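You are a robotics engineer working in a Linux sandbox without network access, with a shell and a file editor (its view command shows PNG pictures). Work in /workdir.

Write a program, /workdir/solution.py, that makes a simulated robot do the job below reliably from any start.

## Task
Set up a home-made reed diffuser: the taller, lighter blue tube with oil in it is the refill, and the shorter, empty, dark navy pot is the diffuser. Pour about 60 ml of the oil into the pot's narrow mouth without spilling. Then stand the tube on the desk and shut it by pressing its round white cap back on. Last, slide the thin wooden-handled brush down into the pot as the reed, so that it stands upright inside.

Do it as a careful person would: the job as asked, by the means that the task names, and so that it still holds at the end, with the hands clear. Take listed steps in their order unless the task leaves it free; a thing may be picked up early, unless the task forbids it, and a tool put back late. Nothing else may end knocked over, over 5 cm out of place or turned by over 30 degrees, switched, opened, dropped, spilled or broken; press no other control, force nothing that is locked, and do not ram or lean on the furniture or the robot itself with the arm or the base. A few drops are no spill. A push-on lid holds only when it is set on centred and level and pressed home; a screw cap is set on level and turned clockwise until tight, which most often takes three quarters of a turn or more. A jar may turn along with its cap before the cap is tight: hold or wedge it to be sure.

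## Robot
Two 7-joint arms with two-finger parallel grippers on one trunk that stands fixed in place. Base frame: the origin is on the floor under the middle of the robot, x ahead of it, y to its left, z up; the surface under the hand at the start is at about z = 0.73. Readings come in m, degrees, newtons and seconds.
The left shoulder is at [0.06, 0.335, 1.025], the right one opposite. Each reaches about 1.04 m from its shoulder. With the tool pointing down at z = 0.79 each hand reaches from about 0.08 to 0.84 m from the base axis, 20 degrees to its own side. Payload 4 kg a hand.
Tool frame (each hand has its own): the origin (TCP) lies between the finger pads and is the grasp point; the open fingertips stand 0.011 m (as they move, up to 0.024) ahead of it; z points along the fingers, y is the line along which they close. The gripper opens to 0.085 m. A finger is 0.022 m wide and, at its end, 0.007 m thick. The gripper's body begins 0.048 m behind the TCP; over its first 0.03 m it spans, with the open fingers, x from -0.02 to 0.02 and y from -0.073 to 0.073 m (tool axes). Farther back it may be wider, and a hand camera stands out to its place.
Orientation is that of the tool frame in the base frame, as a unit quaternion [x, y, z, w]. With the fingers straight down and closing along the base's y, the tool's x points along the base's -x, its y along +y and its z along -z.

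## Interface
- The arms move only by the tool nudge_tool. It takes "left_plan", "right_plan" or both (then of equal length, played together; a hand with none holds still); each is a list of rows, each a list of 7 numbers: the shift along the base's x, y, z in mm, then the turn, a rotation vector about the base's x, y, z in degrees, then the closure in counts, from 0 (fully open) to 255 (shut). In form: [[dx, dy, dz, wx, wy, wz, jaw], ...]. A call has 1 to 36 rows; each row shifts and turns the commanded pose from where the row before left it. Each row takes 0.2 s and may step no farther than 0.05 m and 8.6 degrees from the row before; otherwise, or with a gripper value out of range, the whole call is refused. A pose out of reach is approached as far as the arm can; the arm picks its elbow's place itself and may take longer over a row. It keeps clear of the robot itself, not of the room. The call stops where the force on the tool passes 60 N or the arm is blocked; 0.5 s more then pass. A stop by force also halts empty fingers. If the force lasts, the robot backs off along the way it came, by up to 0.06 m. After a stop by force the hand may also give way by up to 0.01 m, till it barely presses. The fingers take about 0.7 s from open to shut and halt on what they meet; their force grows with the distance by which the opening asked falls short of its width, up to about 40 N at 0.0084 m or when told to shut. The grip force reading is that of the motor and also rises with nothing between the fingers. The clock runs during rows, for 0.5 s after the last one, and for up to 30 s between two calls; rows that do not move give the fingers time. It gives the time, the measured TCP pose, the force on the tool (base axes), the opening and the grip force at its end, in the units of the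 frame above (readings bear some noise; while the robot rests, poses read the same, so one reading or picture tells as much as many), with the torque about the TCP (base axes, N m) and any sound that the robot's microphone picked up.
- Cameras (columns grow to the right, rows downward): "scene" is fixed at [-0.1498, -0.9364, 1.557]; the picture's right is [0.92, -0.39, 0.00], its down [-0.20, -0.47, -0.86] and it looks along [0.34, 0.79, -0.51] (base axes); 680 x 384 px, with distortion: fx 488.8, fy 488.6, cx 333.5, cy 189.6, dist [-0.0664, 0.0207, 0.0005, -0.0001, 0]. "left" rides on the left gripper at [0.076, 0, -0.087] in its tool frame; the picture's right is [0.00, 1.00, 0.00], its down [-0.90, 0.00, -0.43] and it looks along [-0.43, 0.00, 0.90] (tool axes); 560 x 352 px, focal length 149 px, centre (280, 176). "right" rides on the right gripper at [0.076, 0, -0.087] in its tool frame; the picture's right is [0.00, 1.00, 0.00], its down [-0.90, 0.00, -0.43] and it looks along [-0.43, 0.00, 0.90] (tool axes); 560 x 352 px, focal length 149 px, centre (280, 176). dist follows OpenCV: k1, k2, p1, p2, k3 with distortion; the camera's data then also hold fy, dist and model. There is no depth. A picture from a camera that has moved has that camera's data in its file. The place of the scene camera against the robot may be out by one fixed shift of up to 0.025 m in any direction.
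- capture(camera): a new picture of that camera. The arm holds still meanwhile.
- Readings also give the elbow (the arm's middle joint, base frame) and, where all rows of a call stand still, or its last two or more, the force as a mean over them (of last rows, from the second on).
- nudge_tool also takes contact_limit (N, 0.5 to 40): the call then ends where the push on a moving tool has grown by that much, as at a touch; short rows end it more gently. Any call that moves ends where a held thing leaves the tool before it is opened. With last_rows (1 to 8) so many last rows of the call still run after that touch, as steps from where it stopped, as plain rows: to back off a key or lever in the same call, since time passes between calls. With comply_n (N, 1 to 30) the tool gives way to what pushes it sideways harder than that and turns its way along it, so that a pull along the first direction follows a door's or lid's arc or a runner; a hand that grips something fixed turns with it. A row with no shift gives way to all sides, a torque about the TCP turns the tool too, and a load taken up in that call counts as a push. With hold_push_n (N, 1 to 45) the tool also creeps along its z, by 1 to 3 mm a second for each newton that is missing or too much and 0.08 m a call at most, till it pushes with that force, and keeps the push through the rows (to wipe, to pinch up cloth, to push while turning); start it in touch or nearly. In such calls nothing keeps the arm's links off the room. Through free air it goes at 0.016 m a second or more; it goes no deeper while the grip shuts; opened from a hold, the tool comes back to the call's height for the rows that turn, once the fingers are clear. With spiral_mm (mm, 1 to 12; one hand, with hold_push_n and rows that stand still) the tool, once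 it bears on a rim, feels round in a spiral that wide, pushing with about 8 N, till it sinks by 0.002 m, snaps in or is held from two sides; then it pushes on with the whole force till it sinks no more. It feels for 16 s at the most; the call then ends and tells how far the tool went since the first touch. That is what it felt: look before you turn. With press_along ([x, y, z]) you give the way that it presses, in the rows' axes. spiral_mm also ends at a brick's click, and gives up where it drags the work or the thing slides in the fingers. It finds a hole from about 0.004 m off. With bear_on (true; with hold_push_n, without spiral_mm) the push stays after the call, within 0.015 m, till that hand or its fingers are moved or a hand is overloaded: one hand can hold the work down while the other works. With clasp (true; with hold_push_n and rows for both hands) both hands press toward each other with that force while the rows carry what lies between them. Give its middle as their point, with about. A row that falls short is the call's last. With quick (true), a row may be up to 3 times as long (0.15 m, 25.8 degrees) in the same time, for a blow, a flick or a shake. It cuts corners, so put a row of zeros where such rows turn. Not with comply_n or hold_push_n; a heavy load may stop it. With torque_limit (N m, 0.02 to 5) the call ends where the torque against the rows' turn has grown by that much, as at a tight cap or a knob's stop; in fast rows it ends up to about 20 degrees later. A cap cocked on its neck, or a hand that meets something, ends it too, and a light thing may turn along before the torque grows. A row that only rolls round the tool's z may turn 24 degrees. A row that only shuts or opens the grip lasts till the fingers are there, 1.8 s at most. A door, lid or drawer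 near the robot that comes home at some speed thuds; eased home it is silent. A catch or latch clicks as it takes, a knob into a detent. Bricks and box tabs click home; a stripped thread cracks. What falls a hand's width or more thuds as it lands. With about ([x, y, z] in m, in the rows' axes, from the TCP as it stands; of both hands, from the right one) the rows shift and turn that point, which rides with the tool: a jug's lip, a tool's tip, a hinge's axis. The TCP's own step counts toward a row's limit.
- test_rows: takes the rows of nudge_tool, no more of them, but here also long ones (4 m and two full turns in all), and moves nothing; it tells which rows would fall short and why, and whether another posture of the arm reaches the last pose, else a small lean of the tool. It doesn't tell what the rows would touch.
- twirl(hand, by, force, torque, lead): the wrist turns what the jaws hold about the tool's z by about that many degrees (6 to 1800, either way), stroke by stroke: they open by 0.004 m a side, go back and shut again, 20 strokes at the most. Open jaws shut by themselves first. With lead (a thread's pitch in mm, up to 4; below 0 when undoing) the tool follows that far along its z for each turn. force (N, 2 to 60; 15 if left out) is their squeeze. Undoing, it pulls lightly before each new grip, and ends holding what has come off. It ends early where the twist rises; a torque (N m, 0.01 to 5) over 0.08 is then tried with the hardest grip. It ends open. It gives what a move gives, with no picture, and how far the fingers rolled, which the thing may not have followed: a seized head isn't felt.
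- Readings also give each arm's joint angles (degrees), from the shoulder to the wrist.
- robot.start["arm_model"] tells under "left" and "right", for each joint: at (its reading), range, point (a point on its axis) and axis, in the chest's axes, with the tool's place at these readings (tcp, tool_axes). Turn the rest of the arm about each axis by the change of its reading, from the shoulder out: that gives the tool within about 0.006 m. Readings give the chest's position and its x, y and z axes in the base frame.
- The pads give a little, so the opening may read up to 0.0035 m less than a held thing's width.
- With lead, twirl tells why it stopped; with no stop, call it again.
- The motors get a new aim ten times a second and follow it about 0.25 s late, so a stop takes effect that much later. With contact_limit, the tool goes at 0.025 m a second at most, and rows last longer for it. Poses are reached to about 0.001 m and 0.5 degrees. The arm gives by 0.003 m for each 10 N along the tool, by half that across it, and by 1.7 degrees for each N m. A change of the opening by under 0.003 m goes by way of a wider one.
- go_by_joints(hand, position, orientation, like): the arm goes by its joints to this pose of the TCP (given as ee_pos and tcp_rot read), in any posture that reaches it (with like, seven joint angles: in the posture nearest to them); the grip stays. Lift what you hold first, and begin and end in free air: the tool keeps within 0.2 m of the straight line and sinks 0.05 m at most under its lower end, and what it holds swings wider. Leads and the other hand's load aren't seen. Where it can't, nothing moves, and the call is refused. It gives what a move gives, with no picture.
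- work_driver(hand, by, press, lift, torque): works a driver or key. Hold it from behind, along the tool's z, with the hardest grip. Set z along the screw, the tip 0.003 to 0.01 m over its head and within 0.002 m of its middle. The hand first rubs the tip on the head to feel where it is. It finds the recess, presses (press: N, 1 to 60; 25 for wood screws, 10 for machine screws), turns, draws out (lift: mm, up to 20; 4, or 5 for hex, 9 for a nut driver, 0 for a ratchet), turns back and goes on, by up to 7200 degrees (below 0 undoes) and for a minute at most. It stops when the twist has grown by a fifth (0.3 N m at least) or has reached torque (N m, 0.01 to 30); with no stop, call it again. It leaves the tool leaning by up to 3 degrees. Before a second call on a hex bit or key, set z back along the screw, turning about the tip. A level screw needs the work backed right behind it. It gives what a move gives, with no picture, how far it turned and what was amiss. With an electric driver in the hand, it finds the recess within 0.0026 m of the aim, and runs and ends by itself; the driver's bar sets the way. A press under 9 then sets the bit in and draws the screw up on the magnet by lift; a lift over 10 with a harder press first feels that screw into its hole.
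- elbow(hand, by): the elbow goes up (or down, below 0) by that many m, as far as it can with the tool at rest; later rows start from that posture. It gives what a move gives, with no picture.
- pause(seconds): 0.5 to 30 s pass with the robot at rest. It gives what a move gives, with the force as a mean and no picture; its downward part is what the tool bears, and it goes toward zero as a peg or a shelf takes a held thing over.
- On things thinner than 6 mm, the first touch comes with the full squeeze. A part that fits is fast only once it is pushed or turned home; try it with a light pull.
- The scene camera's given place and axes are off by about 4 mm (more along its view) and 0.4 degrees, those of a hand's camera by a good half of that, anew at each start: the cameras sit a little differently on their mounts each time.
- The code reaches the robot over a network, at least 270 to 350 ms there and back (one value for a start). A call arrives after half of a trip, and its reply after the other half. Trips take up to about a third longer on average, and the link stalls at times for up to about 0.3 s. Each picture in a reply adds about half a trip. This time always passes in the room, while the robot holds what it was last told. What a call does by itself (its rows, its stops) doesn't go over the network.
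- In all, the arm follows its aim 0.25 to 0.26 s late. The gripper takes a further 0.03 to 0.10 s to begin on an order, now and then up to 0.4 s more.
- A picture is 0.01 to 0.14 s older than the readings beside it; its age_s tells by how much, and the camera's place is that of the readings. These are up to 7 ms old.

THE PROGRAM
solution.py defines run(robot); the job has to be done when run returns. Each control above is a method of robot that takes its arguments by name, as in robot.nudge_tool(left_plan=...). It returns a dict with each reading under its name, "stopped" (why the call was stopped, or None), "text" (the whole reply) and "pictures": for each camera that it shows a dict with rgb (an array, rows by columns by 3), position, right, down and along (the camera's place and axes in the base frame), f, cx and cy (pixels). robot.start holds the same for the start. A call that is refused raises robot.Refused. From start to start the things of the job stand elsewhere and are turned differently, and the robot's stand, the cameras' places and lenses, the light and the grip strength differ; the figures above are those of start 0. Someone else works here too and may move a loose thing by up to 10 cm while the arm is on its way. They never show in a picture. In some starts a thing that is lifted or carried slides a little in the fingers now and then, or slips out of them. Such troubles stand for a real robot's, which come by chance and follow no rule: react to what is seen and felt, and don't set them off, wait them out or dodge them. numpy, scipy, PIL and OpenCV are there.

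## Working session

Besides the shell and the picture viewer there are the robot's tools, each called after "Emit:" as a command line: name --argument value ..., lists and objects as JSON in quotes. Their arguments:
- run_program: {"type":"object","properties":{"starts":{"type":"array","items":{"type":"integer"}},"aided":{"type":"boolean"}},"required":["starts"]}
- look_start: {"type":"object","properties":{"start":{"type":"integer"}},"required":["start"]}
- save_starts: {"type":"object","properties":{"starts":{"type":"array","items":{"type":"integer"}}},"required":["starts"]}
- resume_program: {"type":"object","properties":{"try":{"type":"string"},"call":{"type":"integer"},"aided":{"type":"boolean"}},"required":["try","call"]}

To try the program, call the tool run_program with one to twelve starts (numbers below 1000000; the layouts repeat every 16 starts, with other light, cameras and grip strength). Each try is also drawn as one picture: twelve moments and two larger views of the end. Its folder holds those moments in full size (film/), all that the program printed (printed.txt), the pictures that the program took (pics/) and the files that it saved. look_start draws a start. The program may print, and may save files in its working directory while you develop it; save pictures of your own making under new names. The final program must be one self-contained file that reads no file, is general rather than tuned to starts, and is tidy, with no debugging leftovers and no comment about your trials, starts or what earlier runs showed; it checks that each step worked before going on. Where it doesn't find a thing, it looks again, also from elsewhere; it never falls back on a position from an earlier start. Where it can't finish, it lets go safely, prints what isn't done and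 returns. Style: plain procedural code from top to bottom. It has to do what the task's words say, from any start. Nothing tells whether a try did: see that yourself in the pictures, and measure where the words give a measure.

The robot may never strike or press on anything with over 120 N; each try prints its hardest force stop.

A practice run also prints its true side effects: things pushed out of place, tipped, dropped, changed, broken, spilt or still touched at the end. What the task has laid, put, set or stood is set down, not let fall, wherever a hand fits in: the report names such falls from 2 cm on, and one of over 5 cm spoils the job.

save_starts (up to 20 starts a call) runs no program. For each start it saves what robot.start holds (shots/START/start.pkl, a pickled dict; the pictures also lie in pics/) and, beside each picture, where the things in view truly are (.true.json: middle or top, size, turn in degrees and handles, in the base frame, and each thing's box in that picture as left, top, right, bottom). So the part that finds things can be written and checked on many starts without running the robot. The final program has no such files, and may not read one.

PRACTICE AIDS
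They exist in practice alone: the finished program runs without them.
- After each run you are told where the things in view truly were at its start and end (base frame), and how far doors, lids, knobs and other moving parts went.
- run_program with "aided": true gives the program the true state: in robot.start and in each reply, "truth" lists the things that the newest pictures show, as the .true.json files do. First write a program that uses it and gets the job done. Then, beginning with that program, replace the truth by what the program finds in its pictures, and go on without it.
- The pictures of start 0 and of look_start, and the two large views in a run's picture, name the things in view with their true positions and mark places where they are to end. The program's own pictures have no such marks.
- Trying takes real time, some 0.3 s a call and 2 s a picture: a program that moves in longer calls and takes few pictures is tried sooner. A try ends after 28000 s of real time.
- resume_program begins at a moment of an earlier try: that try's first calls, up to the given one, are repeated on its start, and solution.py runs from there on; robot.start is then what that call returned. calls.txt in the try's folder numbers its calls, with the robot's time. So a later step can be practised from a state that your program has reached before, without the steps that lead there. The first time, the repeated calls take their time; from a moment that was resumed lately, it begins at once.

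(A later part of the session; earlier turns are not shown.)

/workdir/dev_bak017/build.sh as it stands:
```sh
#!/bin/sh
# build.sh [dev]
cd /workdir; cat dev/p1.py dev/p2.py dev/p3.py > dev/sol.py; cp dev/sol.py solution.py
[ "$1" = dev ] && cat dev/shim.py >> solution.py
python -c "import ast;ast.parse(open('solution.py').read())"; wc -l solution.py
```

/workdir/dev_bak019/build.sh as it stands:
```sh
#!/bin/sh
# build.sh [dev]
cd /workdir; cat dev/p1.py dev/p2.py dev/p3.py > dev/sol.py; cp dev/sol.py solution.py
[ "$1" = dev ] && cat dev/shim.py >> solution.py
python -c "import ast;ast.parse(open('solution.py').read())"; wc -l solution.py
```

```bash
cd /workdir; ls; wc -l solution.py dev/p*.py; cat dev/build.sh
```

```text
dev
dev_bak017
dev_bak019
dev_bak022
dev_bak025
dev_bak031
dev_bak038
dev_bak041
dev_bak044
pics
runs
shots
solution.py
start0
  1355 solution.py
   415 dev/p1.py
   238 dev/p1_old.py
   269 dev/p2.py
   616 dev/p3.py
    17 dev/plan.py
    15 dev/plan2.py
  2925 total
#!/bin/sh
# build.sh [dev [first step 1..3]]
cd /workdir; cat dev/p1.py dev/p2.py dev/p3.py > dev/sol.py; cp dev/sol.py solution.py
[ "$1" = dev ] && cat dev/shim.py >> solution.py
[ "${2:-1}" -ge 2 ] && echo 'def pour_oil(job): order(job, "pause", seconds=0.5)' >> solution.py
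[ "${2:-1}" -ge 3 ] && echo 'def cap_tube(job): survey(job, "pot"); job.loose = ["pot", "brush"]; job.places.pop("cap", 0); job.places["tube"] = np.array(_L["T"]["ball tube"]["centre"][:2])' >> solution.py
python -c "import ast;ast.parse(open('solution.py').read())"; wc -l solution.py
```

```bash
cd /workdir; cat dev/p1.py
```

```text
"""Sets up a reed diffuser: pours 60 ml from the tube into the pot, caps the tube, stands the brush in the pot.

Everything is found with the two hand cameras. A pose of a hand is (x, y, z, heading, pitch): the fingers
close along a level line, the camera is on top or leads along the heading, and the tool points down by pitch.
"""
from types import SimpleNamespace

import cv2
import numpy as np
from scipy.ndimage import binary_dilation, binary_opening, distance_transform_edt, label, map_coordinates
from scipy.optimize import least_squares
from scipy.spatial.transform import Rotation

# The desk and the sizes of the things, in metres.
DESK = 0.73
RADIUS = {"tube": 0.0239, "pot": 0.0254, "cap": 0.0275}
HEIGHT = {"tube": 0.135, "pot": 0.110, "cap": 0.022}
BORE = {"tube": 0.021, "pot": 0.0225}
FLOOR = 0.006
BRUSH_HALF = 0.098
BRUSH_AXIS = 0.005
CAP_SEAT = 0.0075  # how far the cap sinks over the tube's rim

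# The least contrast of their edges in a picture, the desk being 1.
CONTRAST = {"tube": 0.08, "pot": 0.06, "cap": 0.04, "oil": 0.04}

# The robot.
SIDE = {"left": 1, "right": -1}
OPEN = 0.085
MAST = (-0.05, 0, 0.05, 2)  # x, y, radius, height
TRUNK = [MAST, (0.06, 0.335, 0.06, 2), (0.06, -0.335, 0.06, 2)]

# How the job is done. Heights count from the desk, angles are in degrees.
DOSE = 60  # ml
CLING = 3.5  # ml that stay in the tube above the level of its lip
ATTEMPTS = 12  # at each step
VIEWPOINTS = [(0.36, 0.17, 0), (0.54, 0.3, 0), (0.33, 0.42, 30), (0.52, 0.16, 30)]  # x, y, heading of the left hand
HIGH = 0.37  # where the arms swing freely
TURNING = 0.335  # where the brush is turned upright
OVERHEAD = 0.23  # where the brush passes over all things even if it droops
CLEAR = 0.195  # where the fingers pass over all things
CARRY = 0.047  # the tube's foot while it is carried
TUBE_GRIP = 0.062  # below its rim
TUBE_PITCH = 30
BRUSH_GRIP = 0.056  # from its middle to the ferrule, whose flat sides give the best hold
REED_LEAN = 3  # just enough to rest against the pot's rim

# For each thing that is taken: the opening of the fingers before, the openings asked in turn until they meet it
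# (a hard squeeze would shoot the brush out of them), the widths that they may read on it, how far it may slide
# and turn in them, and how high it is lifted to be brought back.
OPENING = {"tube": OPEN, "cap": 0.075, "brush": 0.039}
SQUEEZES = {"tube": [0], "cap": [0], "brush": [0.013, 0.009, 0.004]}
WIDTHS = {"tube": (0.042, 0.052), "cap": (0.05, 0.06), "brush": (0.006, 0.022)}
PLAY = {"tube": (0.02, 15), "cap": (0.011, 8), "brush": (0.015, 14)}
LIFT = {"tube": CARRY, "cap": CLEAR - 0.025, "brush": OVERHEAD - 0.025}

# The grid of the map of clutter.
CORNER = np.array([0.15, -0.6, DESK])
CELL = 0.01

UP = np.array([0.0, 0.0, 1.0])


class Trouble(Exception):
    """A step did not work out and has to be begun again."""


# ---------------------------------------------------------------- geometry

def level(heading):
    """The level unit vector(s) along a heading in degrees."""
    angle = np.radians(heading)
    return np.stack([np.cos(angle), np.sin(angle), np.zeros_like(angle)], -1)


def above(place, height):
    """The point(s) so high over a place on the desk."""
    xy = np.asarray(place, float)[..., :2]
    return np.concatenate([xy, np.full_like(xy[..., :1], DESK + height)], -1)


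def unit(vector):
    return vector / np.maximum(np.linalg.norm(vector, axis=-1, keepdims=True), 1e-12)


def grid(*axes):
    """All combinations of the given values, one to a row."""
    return np.stack(np.meshgrid(*axes, indexing="ij"), -1).reshape(-1, len(axes))


def span(half, step):
    return np.arange(-half, half + step / 2, step)


def spokes(count):
    """Level unit vectors all round."""
    return level(np.arange(count) * 360 / count)


def tool_axes(poses):
    """The tool's axes, as columns, at each pose."""
    ahead, pitch = level(poses[..., 3]), np.radians(poses[..., 4:])
    x, z = ahead * np.sin(pitch) + UP * np.cos(pitch), ahead * np.cos(pitch) - UP * np.sin(pitch)
    return np.stack([x, np.cross(z, x), z], -1)


def pose_for(point, heading, pitch, offset=(0, 0, 0)):
    """The pose at which what lies at offset from the TCP (tool axes) comes to the point."""
    pose = np.r_[point, heading, pitch]
    return shifted(pose, -tool_axes(pose) @ offset)


def shifted(pose, shift):
    return np.r_[pose[:3] + shift, pose[3:]]


def at_height(pose, height):
    return np.r_[above(pose, height), pose[3:]]


def along_path(path, marks, stations):
    """The poses at the stations on a path whose own poses lie at the marks."""
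    return np.stack([np.interp(stations, marks, column) for column in np.transpose(path)], -1)


# ---------------------------------------------------------------- pictures

def bare_desk(grey, white):
    """Where a picture shows the desk itself: white, smooth and part of a wide area."""
    slope = np.hypot(*np.gradient(np.log(cv2.GaussianBlur(grey, (0, 0), 0.8) + 0.02)))
    smooth = binary_opening(white & (slope < 0.03), iterations=2)
    areas = label(smooth)[0]
    wide = smooth & (np.bincount(areas.ravel())[areas] > 1500)
    return binary_dilation(wide, iterations=3, mask=white & (grey > 0.7))


def prepare(raw, tool):
    """A picture in colours relative to the white desk, with the camera's pose and the tool's axes."""
    rgb = raw["rgb"].astype(np.float32)
    upper = rgb[:len(rgb) * 4 // 7].reshape(-1, 3)
    light = upper.sum(1)
    low, high = np.percentile(light, [75, 90])
    rgb = cv2.GaussianBlur(rgb / np.median(upper[(light >= low) & (light <= high)], 0), (0, 0), 0.6)
    red, green, blue = np.moveaxis(rgb, 2, 0)
    warmth = (red - blue) / (red + blue + 0.1)
    grey = rgb.mean(2)
    neutral = (warmth > np.where(grey > 0.85, -0.06, -0.02)) & (warmth < 0.075)
    white = (grey > 0.5) & neutral & (np.abs(2 * green - red - blue) < 0.1)
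    return SimpleNamespace(
        rgb=rgb, grey=grey, warmth=warmth, white=white * 1.0, bare=bare_desk(grey, white) * 1.0,
        blue=np.clip(-warmth / 0.08 - 0.4, 0, 1) * (grey < 0.8),
        dark=np.clip((0.78 - grey) / 0.2, 0, 1) * np.clip(1.5 - warmth / 0.03, 0, 1),
        wood=np.clip(warmth / 0.07 - 0.6, 0, 1),
        ink=cv2.morphologyEx(grey, cv2.MORPH_BLACKHAT, np.ones((5, 5))),
        eye=np.array(raw["position"]), axes=np.array([raw["right"], raw["down"], raw["along"]]),
        f=raw["f"], centre=np.array([raw["cx"], raw["cy"]]) - 0.5, tool=tool)


def project(pic, points):
    seen = (points - pic.eye) @ pic.axes.T
    return seen[..., :2] / np.maximum(seen[..., 2:], 1e-4) * pic.f + pic.centre


def pixels(layer, uv):
    return map_coordinates(layer, [uv[..., 1], uv[..., 0]], order=1)


def contrasts(pic, uv, other):
    """How much the colours differ between the pixels."""
    return np.linalg.norm([pixels(pic.rgb[..., c], uv) - pixels(pic.rgb[..., c], other) for c in range(3)], axis=0)


def sample(pic, layer, points):
    """What a layer of the picture shows at points of the room; 0 outside the picture."""
    return pixels(layer, project(pic, points))


# ---------------------------------------------------------------- measuring by outlines

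def arc(radius, half=176):
    """Points and tangents of a level circle, within half degrees of straight ahead."""
    rays = level(np.linspace(-half, half, 44))
    return np.array([radius * rays, np.cross(UP, rays)])


def outline_of(name):
    """Points and tangents of the edges of the cap's top or of a vessel's rim."""
    if name == "cap":
        return arc(RADIUS[name])
    half = 120 if name == "pot" else 176
    return np.concatenate([arc(RADIUS[name], half), arc(BORE[name], half)], 1)


def edges_near(pic, uv, normals, reach):
    """The strongest edge within reach (pixels) along each normal, and its contrast."""
    steps = span(reach, 0.125)
    line, half = uv[:, None] + normals[:, None] * steps[:, None], 0.75 * normals[:, None]
    contrast = contrasts(pic, line + half, line - half)
    peaks, middle = np.zeros_like(contrast), contrast[:, 1:-1]
    peaks[:, 1:-1] = middle * ((middle >= contrast[:, :-2]) & (middle >= contrast[:, 2:]))
    near = np.abs(steps - steps[peaks.argmax(1), None]) <= 1
    top = np.maximum(contrast - 0.85 * peaks.max(1, keepdims=True), 0) * near + 1e-9
    return uv + normals * (top @ steps / top.sum(1))[:, None], peaks.max(1)


def fit_outline(pic, outline, origin, axes, leeway, contrast):
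    """Fits an outline that is expected at origin, in the given axes, to the edges in the picture.

    It may shift along the three axes and tip about the second (degrees) by about leeway. Returns
    these four values and the share of the outline that then lies on edges of the given contrast.
    """
    def drawn(values, points=outline[0]):
        turn = Rotation.from_rotvec(values[..., 3:] * [0, 1, 0], degrees=True).as_matrix()
        return project(pic, origin + (values[..., None, :3] + points @ np.swapaxes(turn, -1, -2)) @ axes.T)

    def misses(values, edges, normals):
        return ((drawn(values) - edges) * normals).sum(1)

    def refined(values):
        for reach in (3, 2, 1.5):
            uv = drawn(values)
            normals = unit(drawn(values, outline[0] + 1e-4 * outline[1]) - uv)[:, ::-1] * [1, -1]
            edges, strengths = edges_near(pic, uv, normals, reach)
            weights = np.minimum(strengths / contrast, 1)
            values = least_squares(lambda v: np.r_[misses(v, edges, normals) * weights, 0.5 * v / leeway],
                                   values, x_scale=leeway, loss="cauchy", f_scale=reach / 4).x
        return values, np.mean(weights / (1 + (misses(values, edges, normals) / 0.8) ** 4))

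    leeway = np.maximum(leeway, 1e-6)
    slopes = np.linalg.norm(np.gradient(pic.rgb, axis=(0, 1)), axis=(0, 3))
    edginess = cv2.GaussianBlur(np.tanh(slopes / 0.06), (0, 0), 1.0)
    steps = np.array([0.0015, 0.0015, 0.002, 4])
    counts = np.minimum(np.round(leeway / steps), 30).astype(int)
    trials = grid(*(np.arange(-n, n + 1) * half / max(n, 1) for n, half in zip(counts, leeway)))
    marks = np.concatenate([pixels(edginess, drawn(part)).mean(1) for part in np.array_split(trials, 8)])
    leads = [np.zeros(4)]
    while len(leads) < 7 and marks.max() > 0:
        leads.append(trials[marks.argmax()])
        marks[np.all(np.abs(trials - leads[-1]) < 1.5 * steps, 1)] = 0
    return max(map(refined, leads), key=lambda fit: fit[1])


def level_axes(pic):
    """Ahead, left and up, as the hand that took the picture is headed."""
    ahead = unit(np.cross(UP, pic.tool[:, 1]))
    return np.column_stack([ahead, np.cross(UP, ahead), UP])


def measure_top(pic, name, guess):
    """The middle of the rim or top of a thing that stands on the desk, near the guess."""
    axes = level_axes(pic)
    values, support = fit_outline(pic, outline_of(name), guess, axes, (0.011, 0.011, 0.006, 0), CONTRAST[name])
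    top = guess + axes @ values[:3]
    outer = fit_outline(pic, arc(RADIUS[name], 100), top, axes, (0, 0, 0, 0), CONTRAST[name])[1]
    if (support < 0.6 and outer < 0.85) or np.any(np.abs(values[:3]) > [0.014, 0.014, 0.009]):
        raise Trouble(f"the {name} is not where it was")
    return top


def measure_oil(pic, name, rim, axes):
    """How many ml an upright vessel holds, by where the oil meets its far wall; None if that is not clear."""
    middle = (HEIGHT[name] - FLOOR) / 2
    values, support = fit_outline(pic, arc(BORE[name], 70), rim - (middle + 0.005) * axes[:, 2], axes,
                                  (0, 0, middle - 0.005, 0), CONTRAST["oil"])
    return 1e6 * np.pi * BORE[name] ** 2 * (middle - 0.005 + values[2]) if support > 0.6 else None


def fit_held_tube(pic, rim, axes):
    """Like fit_outline, for the rim of a tube that may have slid far down between the fingers."""
    fits = []
    for drop in (0, 0.034):
        values, support = fit_outline(pic, outline_of("tube"), rim - drop * axes[:, 2], axes,
                                      (0.012, 0.005, 0.018, 8), CONTRAST["tube"])
        fits.append((values - [0, 0, drop, 0], support))
    return max(fits, key=lambda fit: fit[1])


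def fit_held_cap(pic, top, axes):
    """Like fit_outline, for the cap's top and what shows of its lower edge; tipped only if that fits clearly better."""
    outline, ahead = outline_of("cap"), (pic.eye - top) @ axes[:, 0] / RADIUS["cap"]
    if ahead > 1.5:
        points, tangents = arc(RADIUS["cap"], np.degrees(np.arccos(1 / ahead)) - 10)[:, ::3]
        outline = np.concatenate([outline, [points - HEIGHT["cap"] * UP, tangents]], 1)
    steady, tipped = (fit_outline(pic, outline, top, axes, (0.012, 0.005, 0.009, tip), CONTRAST["cap"])
                      for tip in (0, 24))
    return tipped if tipped[1] > steady[1] + 0.06 else steady


def fit_held_brush(pic, middle, axes):
    """Like fit_outline, for a brush that may have slid lengthwise: finds the grey between wood and bristles."""
    shifts = grid(span(0.02, 0.0005), span(0.003, 0.0015), [0.003])

    def warmth(first, last):
        points = shifts[:, None] + grid(np.arange(first, last), [0], [0]) / 1000
        return sample(pic, pic.warmth, middle + points @ axes.T).mean(1)

    marks = np.minimum(warmth(48, 56), warmth(74, 90)) - warmth(57, 73)
    return np.r_[shifts[marks.argmax(), 0], 0, 0, 0], marks.max() / 0.1


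# ---------------------------------------------------------------- finding things on the desk

def vessel_scores(pic, name, places):
    """How much the picture looks as if the tube or the pot stood at each place."""
    radius, height = RADIUS[name], HEIGHT[name]
    foot = above(places, 0)[:, None]
    away = unit((foot - pic.eye) * [1, 1, 0]) * radius
    aside = np.cross(UP, away)
    axis = foot + np.linspace(0.1, 1, 6)[:, None] * height * UP
    top = axis[:, -1:]
    inside = np.concatenate([axis + 0.7 * aside, axis - 0.7 * aside, top + 0.85 * radius * spokes(10),
                             foot - 0.6 * away], 1)
    outside = np.concatenate([axis[:, 1::2] + 1.5 * aside, axis[:, 1::2] - 1.5 * aside, top + 1.35 * away,
                              top + away + aside, top + away - aside, foot - 1.6 * away], 1)
    inside, outside = project(pic, inside), project(pic, outside)
    blueness = pixels(pic.blue, inside)
    red, green, blue = ((pixels(pic.rgb[..., c], inside) * blueness).sum(1) for c in range(3))
    hue = (green - red) / np.maximum(blue - red, 1e-6)
    fits = (hue > 0.2) & (hue < 0.75) if name == "tube" else np.abs(hue) < 0.2
    shape = sum(pixels(layer, inside).mean(1) - pixels(layer, outside).mean(1) for layer in (pic.blue, pic.dark))
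    return shape / 2 * fits * np.minimum(blueness.mean(1) / 0.25, 1)


def cap_scores(pic, places):
    """How much each place looks like the cap: a white disc on the bare desk that is lighter than its edge."""
    top, ring = above(places, HEIGHT["cap"])[:, None], RADIUS["cap"] * spokes(20)
    inner, outer = sample(pic, pic.grey, top + 0.84 * ring), sample(pic, pic.grey, top + 1.13 * ring)
    edge = np.tanh((inner - outer) / (inner + 0.01) / 0.05).mean(1)
    white = sample(pic, pic.white, top + 0.8 * ring).mean(1)
    around = sample(pic, pic.bare, top + 2.2 * ring).mean(1)
    return (np.maximum(edge, 0) * white * np.minimum(around / 0.45, 1)) ** 2


def shows_print(pic, top):
    """Whether the cap's upper face is the printed one."""
    middle = sample(pic, pic.ink, top + np.vstack([0.004 * spokes(5), 0.01 * spokes(10)]))
    return middle.mean() - np.median(sample(pic, pic.ink, top + 0.019 * spokes(10))) > 0.017


def brush_scores(pic, places):
    """How much each (x, y, heading of the bristles) looks like the brush: a wooden strip, a ferrule, dark bristles."""
    middle = above(places, BRUSH_AXIS)[:, None]
    along, aside = level(places[:, 2])[:, None], level(places[:, 2] + 90)[:, None]

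    def mean(layer, stations, offsets):
        steps = grid(stations, offsets) / 1000
        return sample(pic, layer, middle + steps[:, :1] * along + steps[:, 1:] * aside).mean(1)

    handle = np.linspace(-92, 50, 10)
    lines = [mean(pic.wood, handle, [offset]) for offset in (-3, 0, 3)]
    wood = 0.7 * np.max(lines, 0) + 0.3 * np.mean(lines, 0) - mean(pic.wood, handle, [-13, 13])
    desk = np.minimum(mean(pic.white, handle[::2], [-22, 22]) / 0.7, 1)
    tip = mean(pic.wood, [-95, -90], [0]) - mean(pic.wood, [-101, -106], [0])
    ferrule = mean(pic.wood, [46, 52], [-2, 2]) - mean(pic.wood, [59, 65], [-2, 2])
    bristles = mean(pic.grey, [80, 90], [-17, 17]) - mean(pic.grey, [78, 86, 94], [-5, 0, 5])
    return desk * wood * (0.6 + 0.18 * tip + 0.18 * ferrule + 0.24 * np.tanh(bristles / 0.2))


def reed_scores(pic, pot):
    """How much the picture shows a wooden handle that rises from the pot, for each way that it may lean."""
    headings, slopes, offsets = grid(np.arange(0, 360, 10), [0.1, 0.25, 0.4], [0.011, 0.019]).T[..., None]
    rays, rises = level(headings), np.linspace(0, 0.035, 8)[:, None]
    handle = above(pot, HEIGHT["pot"]) + offsets[..., None] * rays + rises * (UP + slopes[..., None] * rays)
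    aside = 0.016 * unit(np.cross(UP, handle - pic.eye))
    uv, flanks = project(pic, handle), project(pic, handle + [aside, -aside])
    return (pixels(pic.wood, uv) * np.tanh(contrasts(pic, uv, flanks).min(0) / 0.12)).mean(1)


def reed_stands(pics, pot):
    """Whether three pictures agree that the brush stands in the pot."""
    return np.sort([reed_scores(pic, pot) for pic in pics], 0)[-3:].mean(0).max() > 0.58


def tube_stands(pics, tube):
    """Whether two pictures show the capped tube's side upright at its place."""
    axis = above(tube, 0) + np.linspace(0.02, 0.08, 4)[:, None] * UP
    return np.sort([sample(pic, pic.blue, axis).mean() for pic in pics])[-2:].mean() > 0.7


def scores(pics, name, places):
    """The score of each place in the two pictures that show the thing best."""
    marks = [brush_scores(pic, places) if name == "brush" else cap_scores(pic, places) if name == "cap"
             else vessel_scores(pic, name, places) for pic in pics]
    return np.sort(marks, 0)[-2:].mean(0)


def likely_places(pic, name, places, headings):
    """Those of the places that have about the thing's colour; for the brush, each with all the headings."""
    if name == "brush":
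        points = above(places, BRUSH_AXIS)
        around = sample(pic, pic.white, points[:, None] + 0.024 * spokes(8)).mean(1)
        places = places[np.argsort(-sample(pic, pic.wood, points) * (around > 0.55))[:500]]
        return np.c_[np.repeat(places, len(headings), 0), np.tile(headings, len(places))]
    layer, height = (pic.white, HEIGHT[name]) if name == "cap" else (pic.blue, 0.9 * HEIGHT[name])
    share = sample(pic, layer, above(places, height)[:, None] + 0.8 * RADIUS[name] * spokes(4)).mean(1)
    return places[share >= (0.7 if name == "cap" else 0.2) * share.max()]


def search(pics, name, middle=(0.48, 0.0), half=(0.32, 0.6)):
    """The best place for a thing within a rectangle of the desk, and its score (about 1 at best).

    Where the middle comes with a heading, the thing has to lie about that way.
    """
    field = grid(span(half[0], 0.004), span(half[1], 0.004)) + middle[:2]
    headings = middle[2] + span(18, 6) if len(middle) > 2 else np.arange(0, 360, 6)
    leads = []
    for pic in pics:
        places = likely_places(pic, name, field, headings)
        leads.extend(places[np.argsort(-scores([pic], name, places))[:12]])
    nudges = grid(span(0.004, 0.002), span(0.004, 0.002), *([span(3, 1.5)] if name == "brush" else []))
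    for size in (1, 0.5, 0.25):
        places = np.vstack([lead + size * nudges for lead in leads])
        marks = scores(pics, name, places)
        leads = places[np.argsort(-marks)[:2]]
    return leads[0], marks.max()
```

```bash
cd /workdir; cat dev/p2.py
```

```text
# ---------------------------------------------------------------- moving the hand at work

def order(job, control, **arguments):
    """Calls one of the robot's controls and keeps its readings. Tells whether the call was stopped."""
    job.now = getattr(job.robot, control)(**arguments)
    job.heard += str(job.now.get("heard", ""))
    return job.now["stopped"]


def reading(job, name):
    return np.array(job.now[f"{job.hand}_{name}"])


def tool_now(job):
    return Rotation.from_quat(reading(job, "tcp_rot")).as_matrix()


def pose_now(job):
    _, y, z = tool_now(job).T
    ahead = np.cross(UP, y)
    return np.r_[reading(job, "ee_pos"), np.degrees([np.arctan2(ahead[1], ahead[0]), np.arctan2(-z[2], z @ ahead)])]


def look(job):
    return prepare(job.robot.capture(camera=job.hand)["pictures"][job.hand], tool_now(job))


def plan_through(job, poses):
    """The argument of nudge_tool that leads through the poses, a row for each.

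    A turn within the play of the joints is left out, as it would only shake the tool.
    """
    shifts = np.diff([reading(job, "ee_pos"), *poses[:, :3]], axis=0) * 1000
    tools = Rotation.from_matrix([tool_now(job), *tool_axes(poses)])
    turns = (tools[1:] * tools[:-1].inv()).as_rotvec(degrees=True)
    turns *= np.linalg.norm(turns, axis=1).sum() > 0.6
    return {f"{job.hand}_plan": [[*row, job.jaw[job.hand]] for row in np.c_[shifts, turns].tolist()]}


def glide(job, path, speed, turning, **limits):
    """Eases through the poses at about speed (m/s) and turning (degrees/s). Tells whether it was stopped."""
    path = np.array([pose_now(job), *path])
    path[:, 3] = np.unwrap(path[:, 3], period=360)
    legs = np.diff(path, axis=0)
    seconds = np.maximum(np.linalg.norm(legs[:, :3], axis=1) / speed, np.linalg.norm(legs[:, 3:], axis=1) / turning)
    marks = np.r_[0, np.cumsum(seconds + 1e-6)]
    calls = int(np.ceil(marks[-1] / 6.8))
    share = np.linspace(0, 1, int(np.ceil(marks[-1] / calls / 0.2)) + 2)[1:]
    for call in range(calls):
        stations = (call + share ** 2 * (3 - 2 * share)) * marks[-1] / calls
        if order(job, "nudge_tool", **plan_through(job, along_path(path, marks, stations)), **limits):
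            return True
    return False


def shortfall(job, pose):
    return pose[:3] - reading(job, "ee_pos")


def move(job, *path, speed=0.12, turning=25, **limits):
    """Follows the poses, and makes sure of the last."""
    for poses in (path, path[-1:]):
        if glide(job, poses, speed, turning, **limits):
            raise Trouble(f"a move was {job.now['stopped']}")
        if np.linalg.norm(shortfall(job, path[-1])) < 0.006:
            return
    raise Trouble("the arm fell short of its aim")


def creep(job, *path):
    """Moves among the things, slowly enough to stop at a touch."""
    move(job, *path, speed=0.03, turning=12, contact_limit=1.0)


def feel(job, pose, speed, force=3):
    """Moves toward the pose until something is touched. Tells whether it was."""
    return glide(job, [pose], speed, 12, contact_limit=force)


def set_jaw(job, opening):
    job.jaw[job.hand] = round(255 * (1 - opening / OPEN))
    order(job, "nudge_tool", **{f"{job.hand}_plan": [[0] * 6 + [job.jaw[job.hand]]] * 3})


def swing_to(job, pose, angles=(0, 20, 0, 80, 0, 80, 0)):
    """Goes by the joints to a pose high over the desk, in the posture nearest to the angles."""
    pose = np.array(pose, float)
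    if pose_now(job)[2] < DESK + OVERHEAD:
        raise Trouble(f"the {job.hand} hand is still among the things")
    if order(job, "go_by_joints", hand=job.hand, position=pose[:3].tolist(), like=[float(a) for a in angles],
             orientation=Rotation.from_matrix(tool_axes(pose)).as_quat().tolist()):
        raise Trouble(f"a move was stopped ({job.now['stopped']})")


# ---------------------------------------------------------------- looking over the desk

def survey(job, *needed):
    """Finds the things with both hand cameras, from further viewpoints if need be, and maps the clutter."""
    job.views, found = [], set()
    for x, y, heading in VIEWPOINTS:
        for job.hand in sorted(SIDE, key=lambda hand: SIDE[hand] * job.now[f"{hand}_ee_pos"][1]):
            swing_to(job, (x, SIDE[job.hand] * y, DESK + HIGH, SIDE[job.hand] * heading, 90))
            job.views.append(look(job))
        if len(job.views) < 4:
            continue
        for name in job.loose:
            place, score = search(job.views, name)
            if score > 0.55:
                job.places[name] = place
                found.add(name)
        if found.issuperset(needed):
            job.clutter = clutter_distances(job)
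            return
    raise Trouble(f"the {' and the '.join(sorted(set(needed) - found))} could not be found")


def look_again(job, name):
    """Finds a thing anew from close by, as someone may have moved it. Returns the picture."""
    pic = look(job)
    place, score = search([pic], name, job.places[name], (0.04, 0.04))
    if score < 0.45 or np.linalg.norm(place[:2] - job.places[name][:2]) > 0.015:
        raise Trouble(f"the {name} is not where it was")
    job.places[name] = place
    return pic


def posts(job, names):
    """Upright cylinders (x, y, radius, height) that cover the named things."""
    cover = []
    for name in job.places.keys() & names:
        place = job.places[name]
        if name == "brush":
            cover += [(*(place + step * level(place[2]))[:2], 0.011, 0.01) for step in span(0.09, 0.015)]
        else:
            cover.append((*place, RADIUS["cap"], HEIGHT[name] + 0.015 * (name == "tube")))
    return cover


def distances(points, cylinders):
    """How far each point is from the nearest cylinder."""
    nearest = np.full(points.shape[:-1], np.inf)
    for x, y, radius, height in cylinders:
        out, over = np.hypot(points[..., 0] - x, points[..., 1] - y) - radius, points[..., 2] - DESK - height
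        nearest = np.minimum(nearest, np.where((out > 0) & (over > 0), np.hypot(out, over), np.maximum(out, over)))
    return nearest


def seen_empty(job, points):
    """Whether a picture of the survey shows the bare desk through each point; well above it, anything as pale."""
    low = points[..., 2] < DESK + 0.035
    return np.max([np.where(low, sample(pic, pic.bare, points), sample(pic, pic.white, points))
                   for pic in job.views], 0) > 0.5


def bare_share(job, spots, name="tube", radius=0.036):
    """How much of the ground round each spot is bare desk, but for the named thing."""
    feet = above(spots, 0)[..., None, :] + radius * spokes(16)
    return (seen_empty(job, feet) | (distances(feet, posts(job, {name})) < 0.007)).mean(-1)


def clutter_distances(job):
    """For each cell of the space over the desk, how far it is from anything that is not a thing of the job."""
    cells = CORNER + CELL * np.moveaxis(np.indices((70, 120, 30)), 0, -1)
    empty = seen_empty(job, cells)
    past_edge = np.cumsum(empty[..., :1], 0) > 2
    filled = np.logical_and.accumulate(~empty, 2) & past_edge
    filled &= (cells[..., 2] < DESK + 0.15) | (cells[..., 0] > 0.72)
    filled &= distances(cells[..., :1, :], posts(job, job.places)) > 0.03
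    return distance_transform_edt(~filled) * CELL


# ---------------------------------------------------------------- choosing a hand and a way

def hand_balls(opening):
    """Balls (x, y, z, radius in the tool frame) that cover the fingers, the camera, the hand and the wrist."""
    half = opening / 2
    paired = [(0, half + 0.004, 0.008, 0.012), (0, half + 0.01, -0.02, 0.015), (0, half + 0.013, -0.045, 0.02),
              (0, 0.045, -0.075, 0.026), (0.081, 0.01, -0.097, 0.021), (0.06, 0.025, -0.18, 0.03)]
    middle = [(0, 0, -0.08, 0.03), (0, 0, -0.11, 0.04), (-0.04, 0, -0.1, 0.032), (0, 0, -0.15, 0.047),
              (0, 0, -0.2, 0.048), (0, 0, -0.25, 0.048), (0, 0, -0.31, 0.06)]
    return np.vstack([paired, np.multiply(paired, [1, -1, 1, 1]), middle])


def crowding(job, path, balls, handled):
    """A cost that grows as the balls, led along the path, come near anything but the handled things."""
    poses = along_path(path, range(len(path)), np.arange(0, len(path) - 0.99, 0.1))
    centres = poses[:, None, :3] + balls[:, :3] @ np.swapaxes(tool_axes(poses), 1, 2)
    things = distances(centres, TRUNK + posts(job, job.places.keys() - handled))
    desk = np.where(balls[:, 2] < -0.07, centres[..., 2] - DESK, 1)
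    clutter = map_coordinates(job.clutter, np.moveaxis((centres - CORNER) / CELL, 2, 0), order=1, mode="nearest")
    rooms = [(gap - balls[:, 3]).min() for gap in (things, desk, clutter)]
    return float(np.dot([20, 20, 5], np.exp(-np.array(rooms) / [0.006, 0.008, 0.012])))


def arm_at(job, hand, angles):
    """For each row of joint angles: the TCP, the tool's axes, and a point on each joint and its axis."""
    model = job.arms[hand]
    turn = np.tile(np.transpose(job.now["chest axes"]), (len(angles), 1, 1))
    shift, points, axes = np.array(job.now["chest position"]), [], []
    for point, axis, change in zip(model["point"], unit(np.array(model["axis"])), (angles - model["at"]).T):
        points.append(shift + turn @ point)
        axes.append(turn @ axis)
        turn = turn @ Rotation.from_rotvec(change[:, None] * axis, degrees=True).as_matrix()
        shift = points[-1] - turn @ point
    return shift + turn @ model["tcp"], turn @ np.transpose(model["tool_axes"]), np.stack(points, 1), np.stack(axes, 1)


def step_toward(job, hand, angles, poses):
    """The joint angles after the least motion toward the poses; also the miss and the joints' places before it."""
    tcp, tool, points, axes = arm_at(job, hand, angles)
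    miss = np.c_[poses[:, :3] - tcp, np.cross(tool, tool_axes(poses), axis=1).sum(2) / 2]
    levers = np.concatenate([np.cross(axes, tcp[:, None] - points), axes], 2)
    step = levers @ np.linalg.solve(np.swapaxes(levers, 1, 2) @ levers + 1e-4 * np.eye(6), miss[..., None])
    step = np.degrees(step[..., 0])
    step /= np.maximum(np.abs(step).max(1, keepdims=True) / 25, 1)
    return angles + step, np.linalg.norm(miss, axis=1), points


def strain(job, hand, paths):
    """For each path, the best posture to begin it in, and a cost for nearing joint limits, the mast and the desk."""
    seeds = [(swivel, 20, swivel, 90, roll, 60, -roll) for swivel, roll in grid([-60, 0, 60], [-90, 0, 90])]
    angles, tries = np.tile(seeds, (len(paths), 1)), np.repeat(paths, len(seeds), 0)
    for _ in range(20):
        angles = step_toward(job, hand, angles, tries[:, 0])[0]
    first = angles = (angles + 180) % 360 - 180
    low, high = np.transpose(job.arms[hand]["range"])
    worst, travel = np.zeros((2, len(tries)))
    for leg in range(paths.shape[1] - 1):
        for share in (0.17, 0.33, 0.5, 0.67, 0.83, 1, 1, 1):
            before, poses = angles, (1 - share) * tries[:, leg] + share * tries[:, leg + 1]
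            angles, miss, joints = step_toward(job, hand, angles, poses)
            margin = np.maximum(np.minimum(angles - low, high - angles).min(1), -10)
            room = distances(np.linspace(joints[:, 2:5], joints[:, 3:6], 4), [MAST]).min((0, 2))
            worst = np.maximum(worst, 10 * np.exp(-margin / 5) + 4 * np.exp(-room / 0.025)
                               + np.exp((DESK + 0.35 - joints[:, 3, 2]) / 0.07))
            travel += np.linalg.norm(angles - before, axis=1)
        worst += 100 * (miss > 0.003)
    costs = (worst + travel / 500).reshape(len(paths), -1)
    return first.reshape(len(paths), -1, 7)[np.arange(len(paths)), costs.argmin(1)], costs.min(1)


def ranked(job, ways):
    """Each way with each hand as (cost, hand, first posture, way), the best first."""
    paths = np.array([way.path for way in ways])
    paths[..., 3] = np.unwrap(paths[..., 3], period=360)
    return sorted(((cost + way.cost, hand, angles, way) for hand in SIDE
                   for angles, cost, way in zip(*strain(job, hand, paths), ways)), key=lambda choice: choice[0])


def set_out(job, ways):
    """Parks one arm and brings the other to the beginning of the best way that it can follow. Returns that way."""
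    tried = set()
    for cost, hand, angles, way in ranked(job, ways):
        kind = (hand, *(round(pose[3]) for pose in way.path))
        if cost > 60 or kind in tried or len(tried) == 14:
            continue
        tried.add(kind)
        job.hand = "left" if hand == "right" else "right"
        swing_to(job, (0.4, SIDE[job.hand] * 0.58, DESK + HIGH, 0, 90))
        job.hand = hand
        try:
            swing_to(job, way.path[0], angles)
        except (Trouble, job.robot.Refused):
            continue
        if "every row is in reach" in job.robot.test_rows(**plan_through(job, np.array(way.path)))["text"]:
            return way
    raise Trouble("neither hand has a clear way")
```

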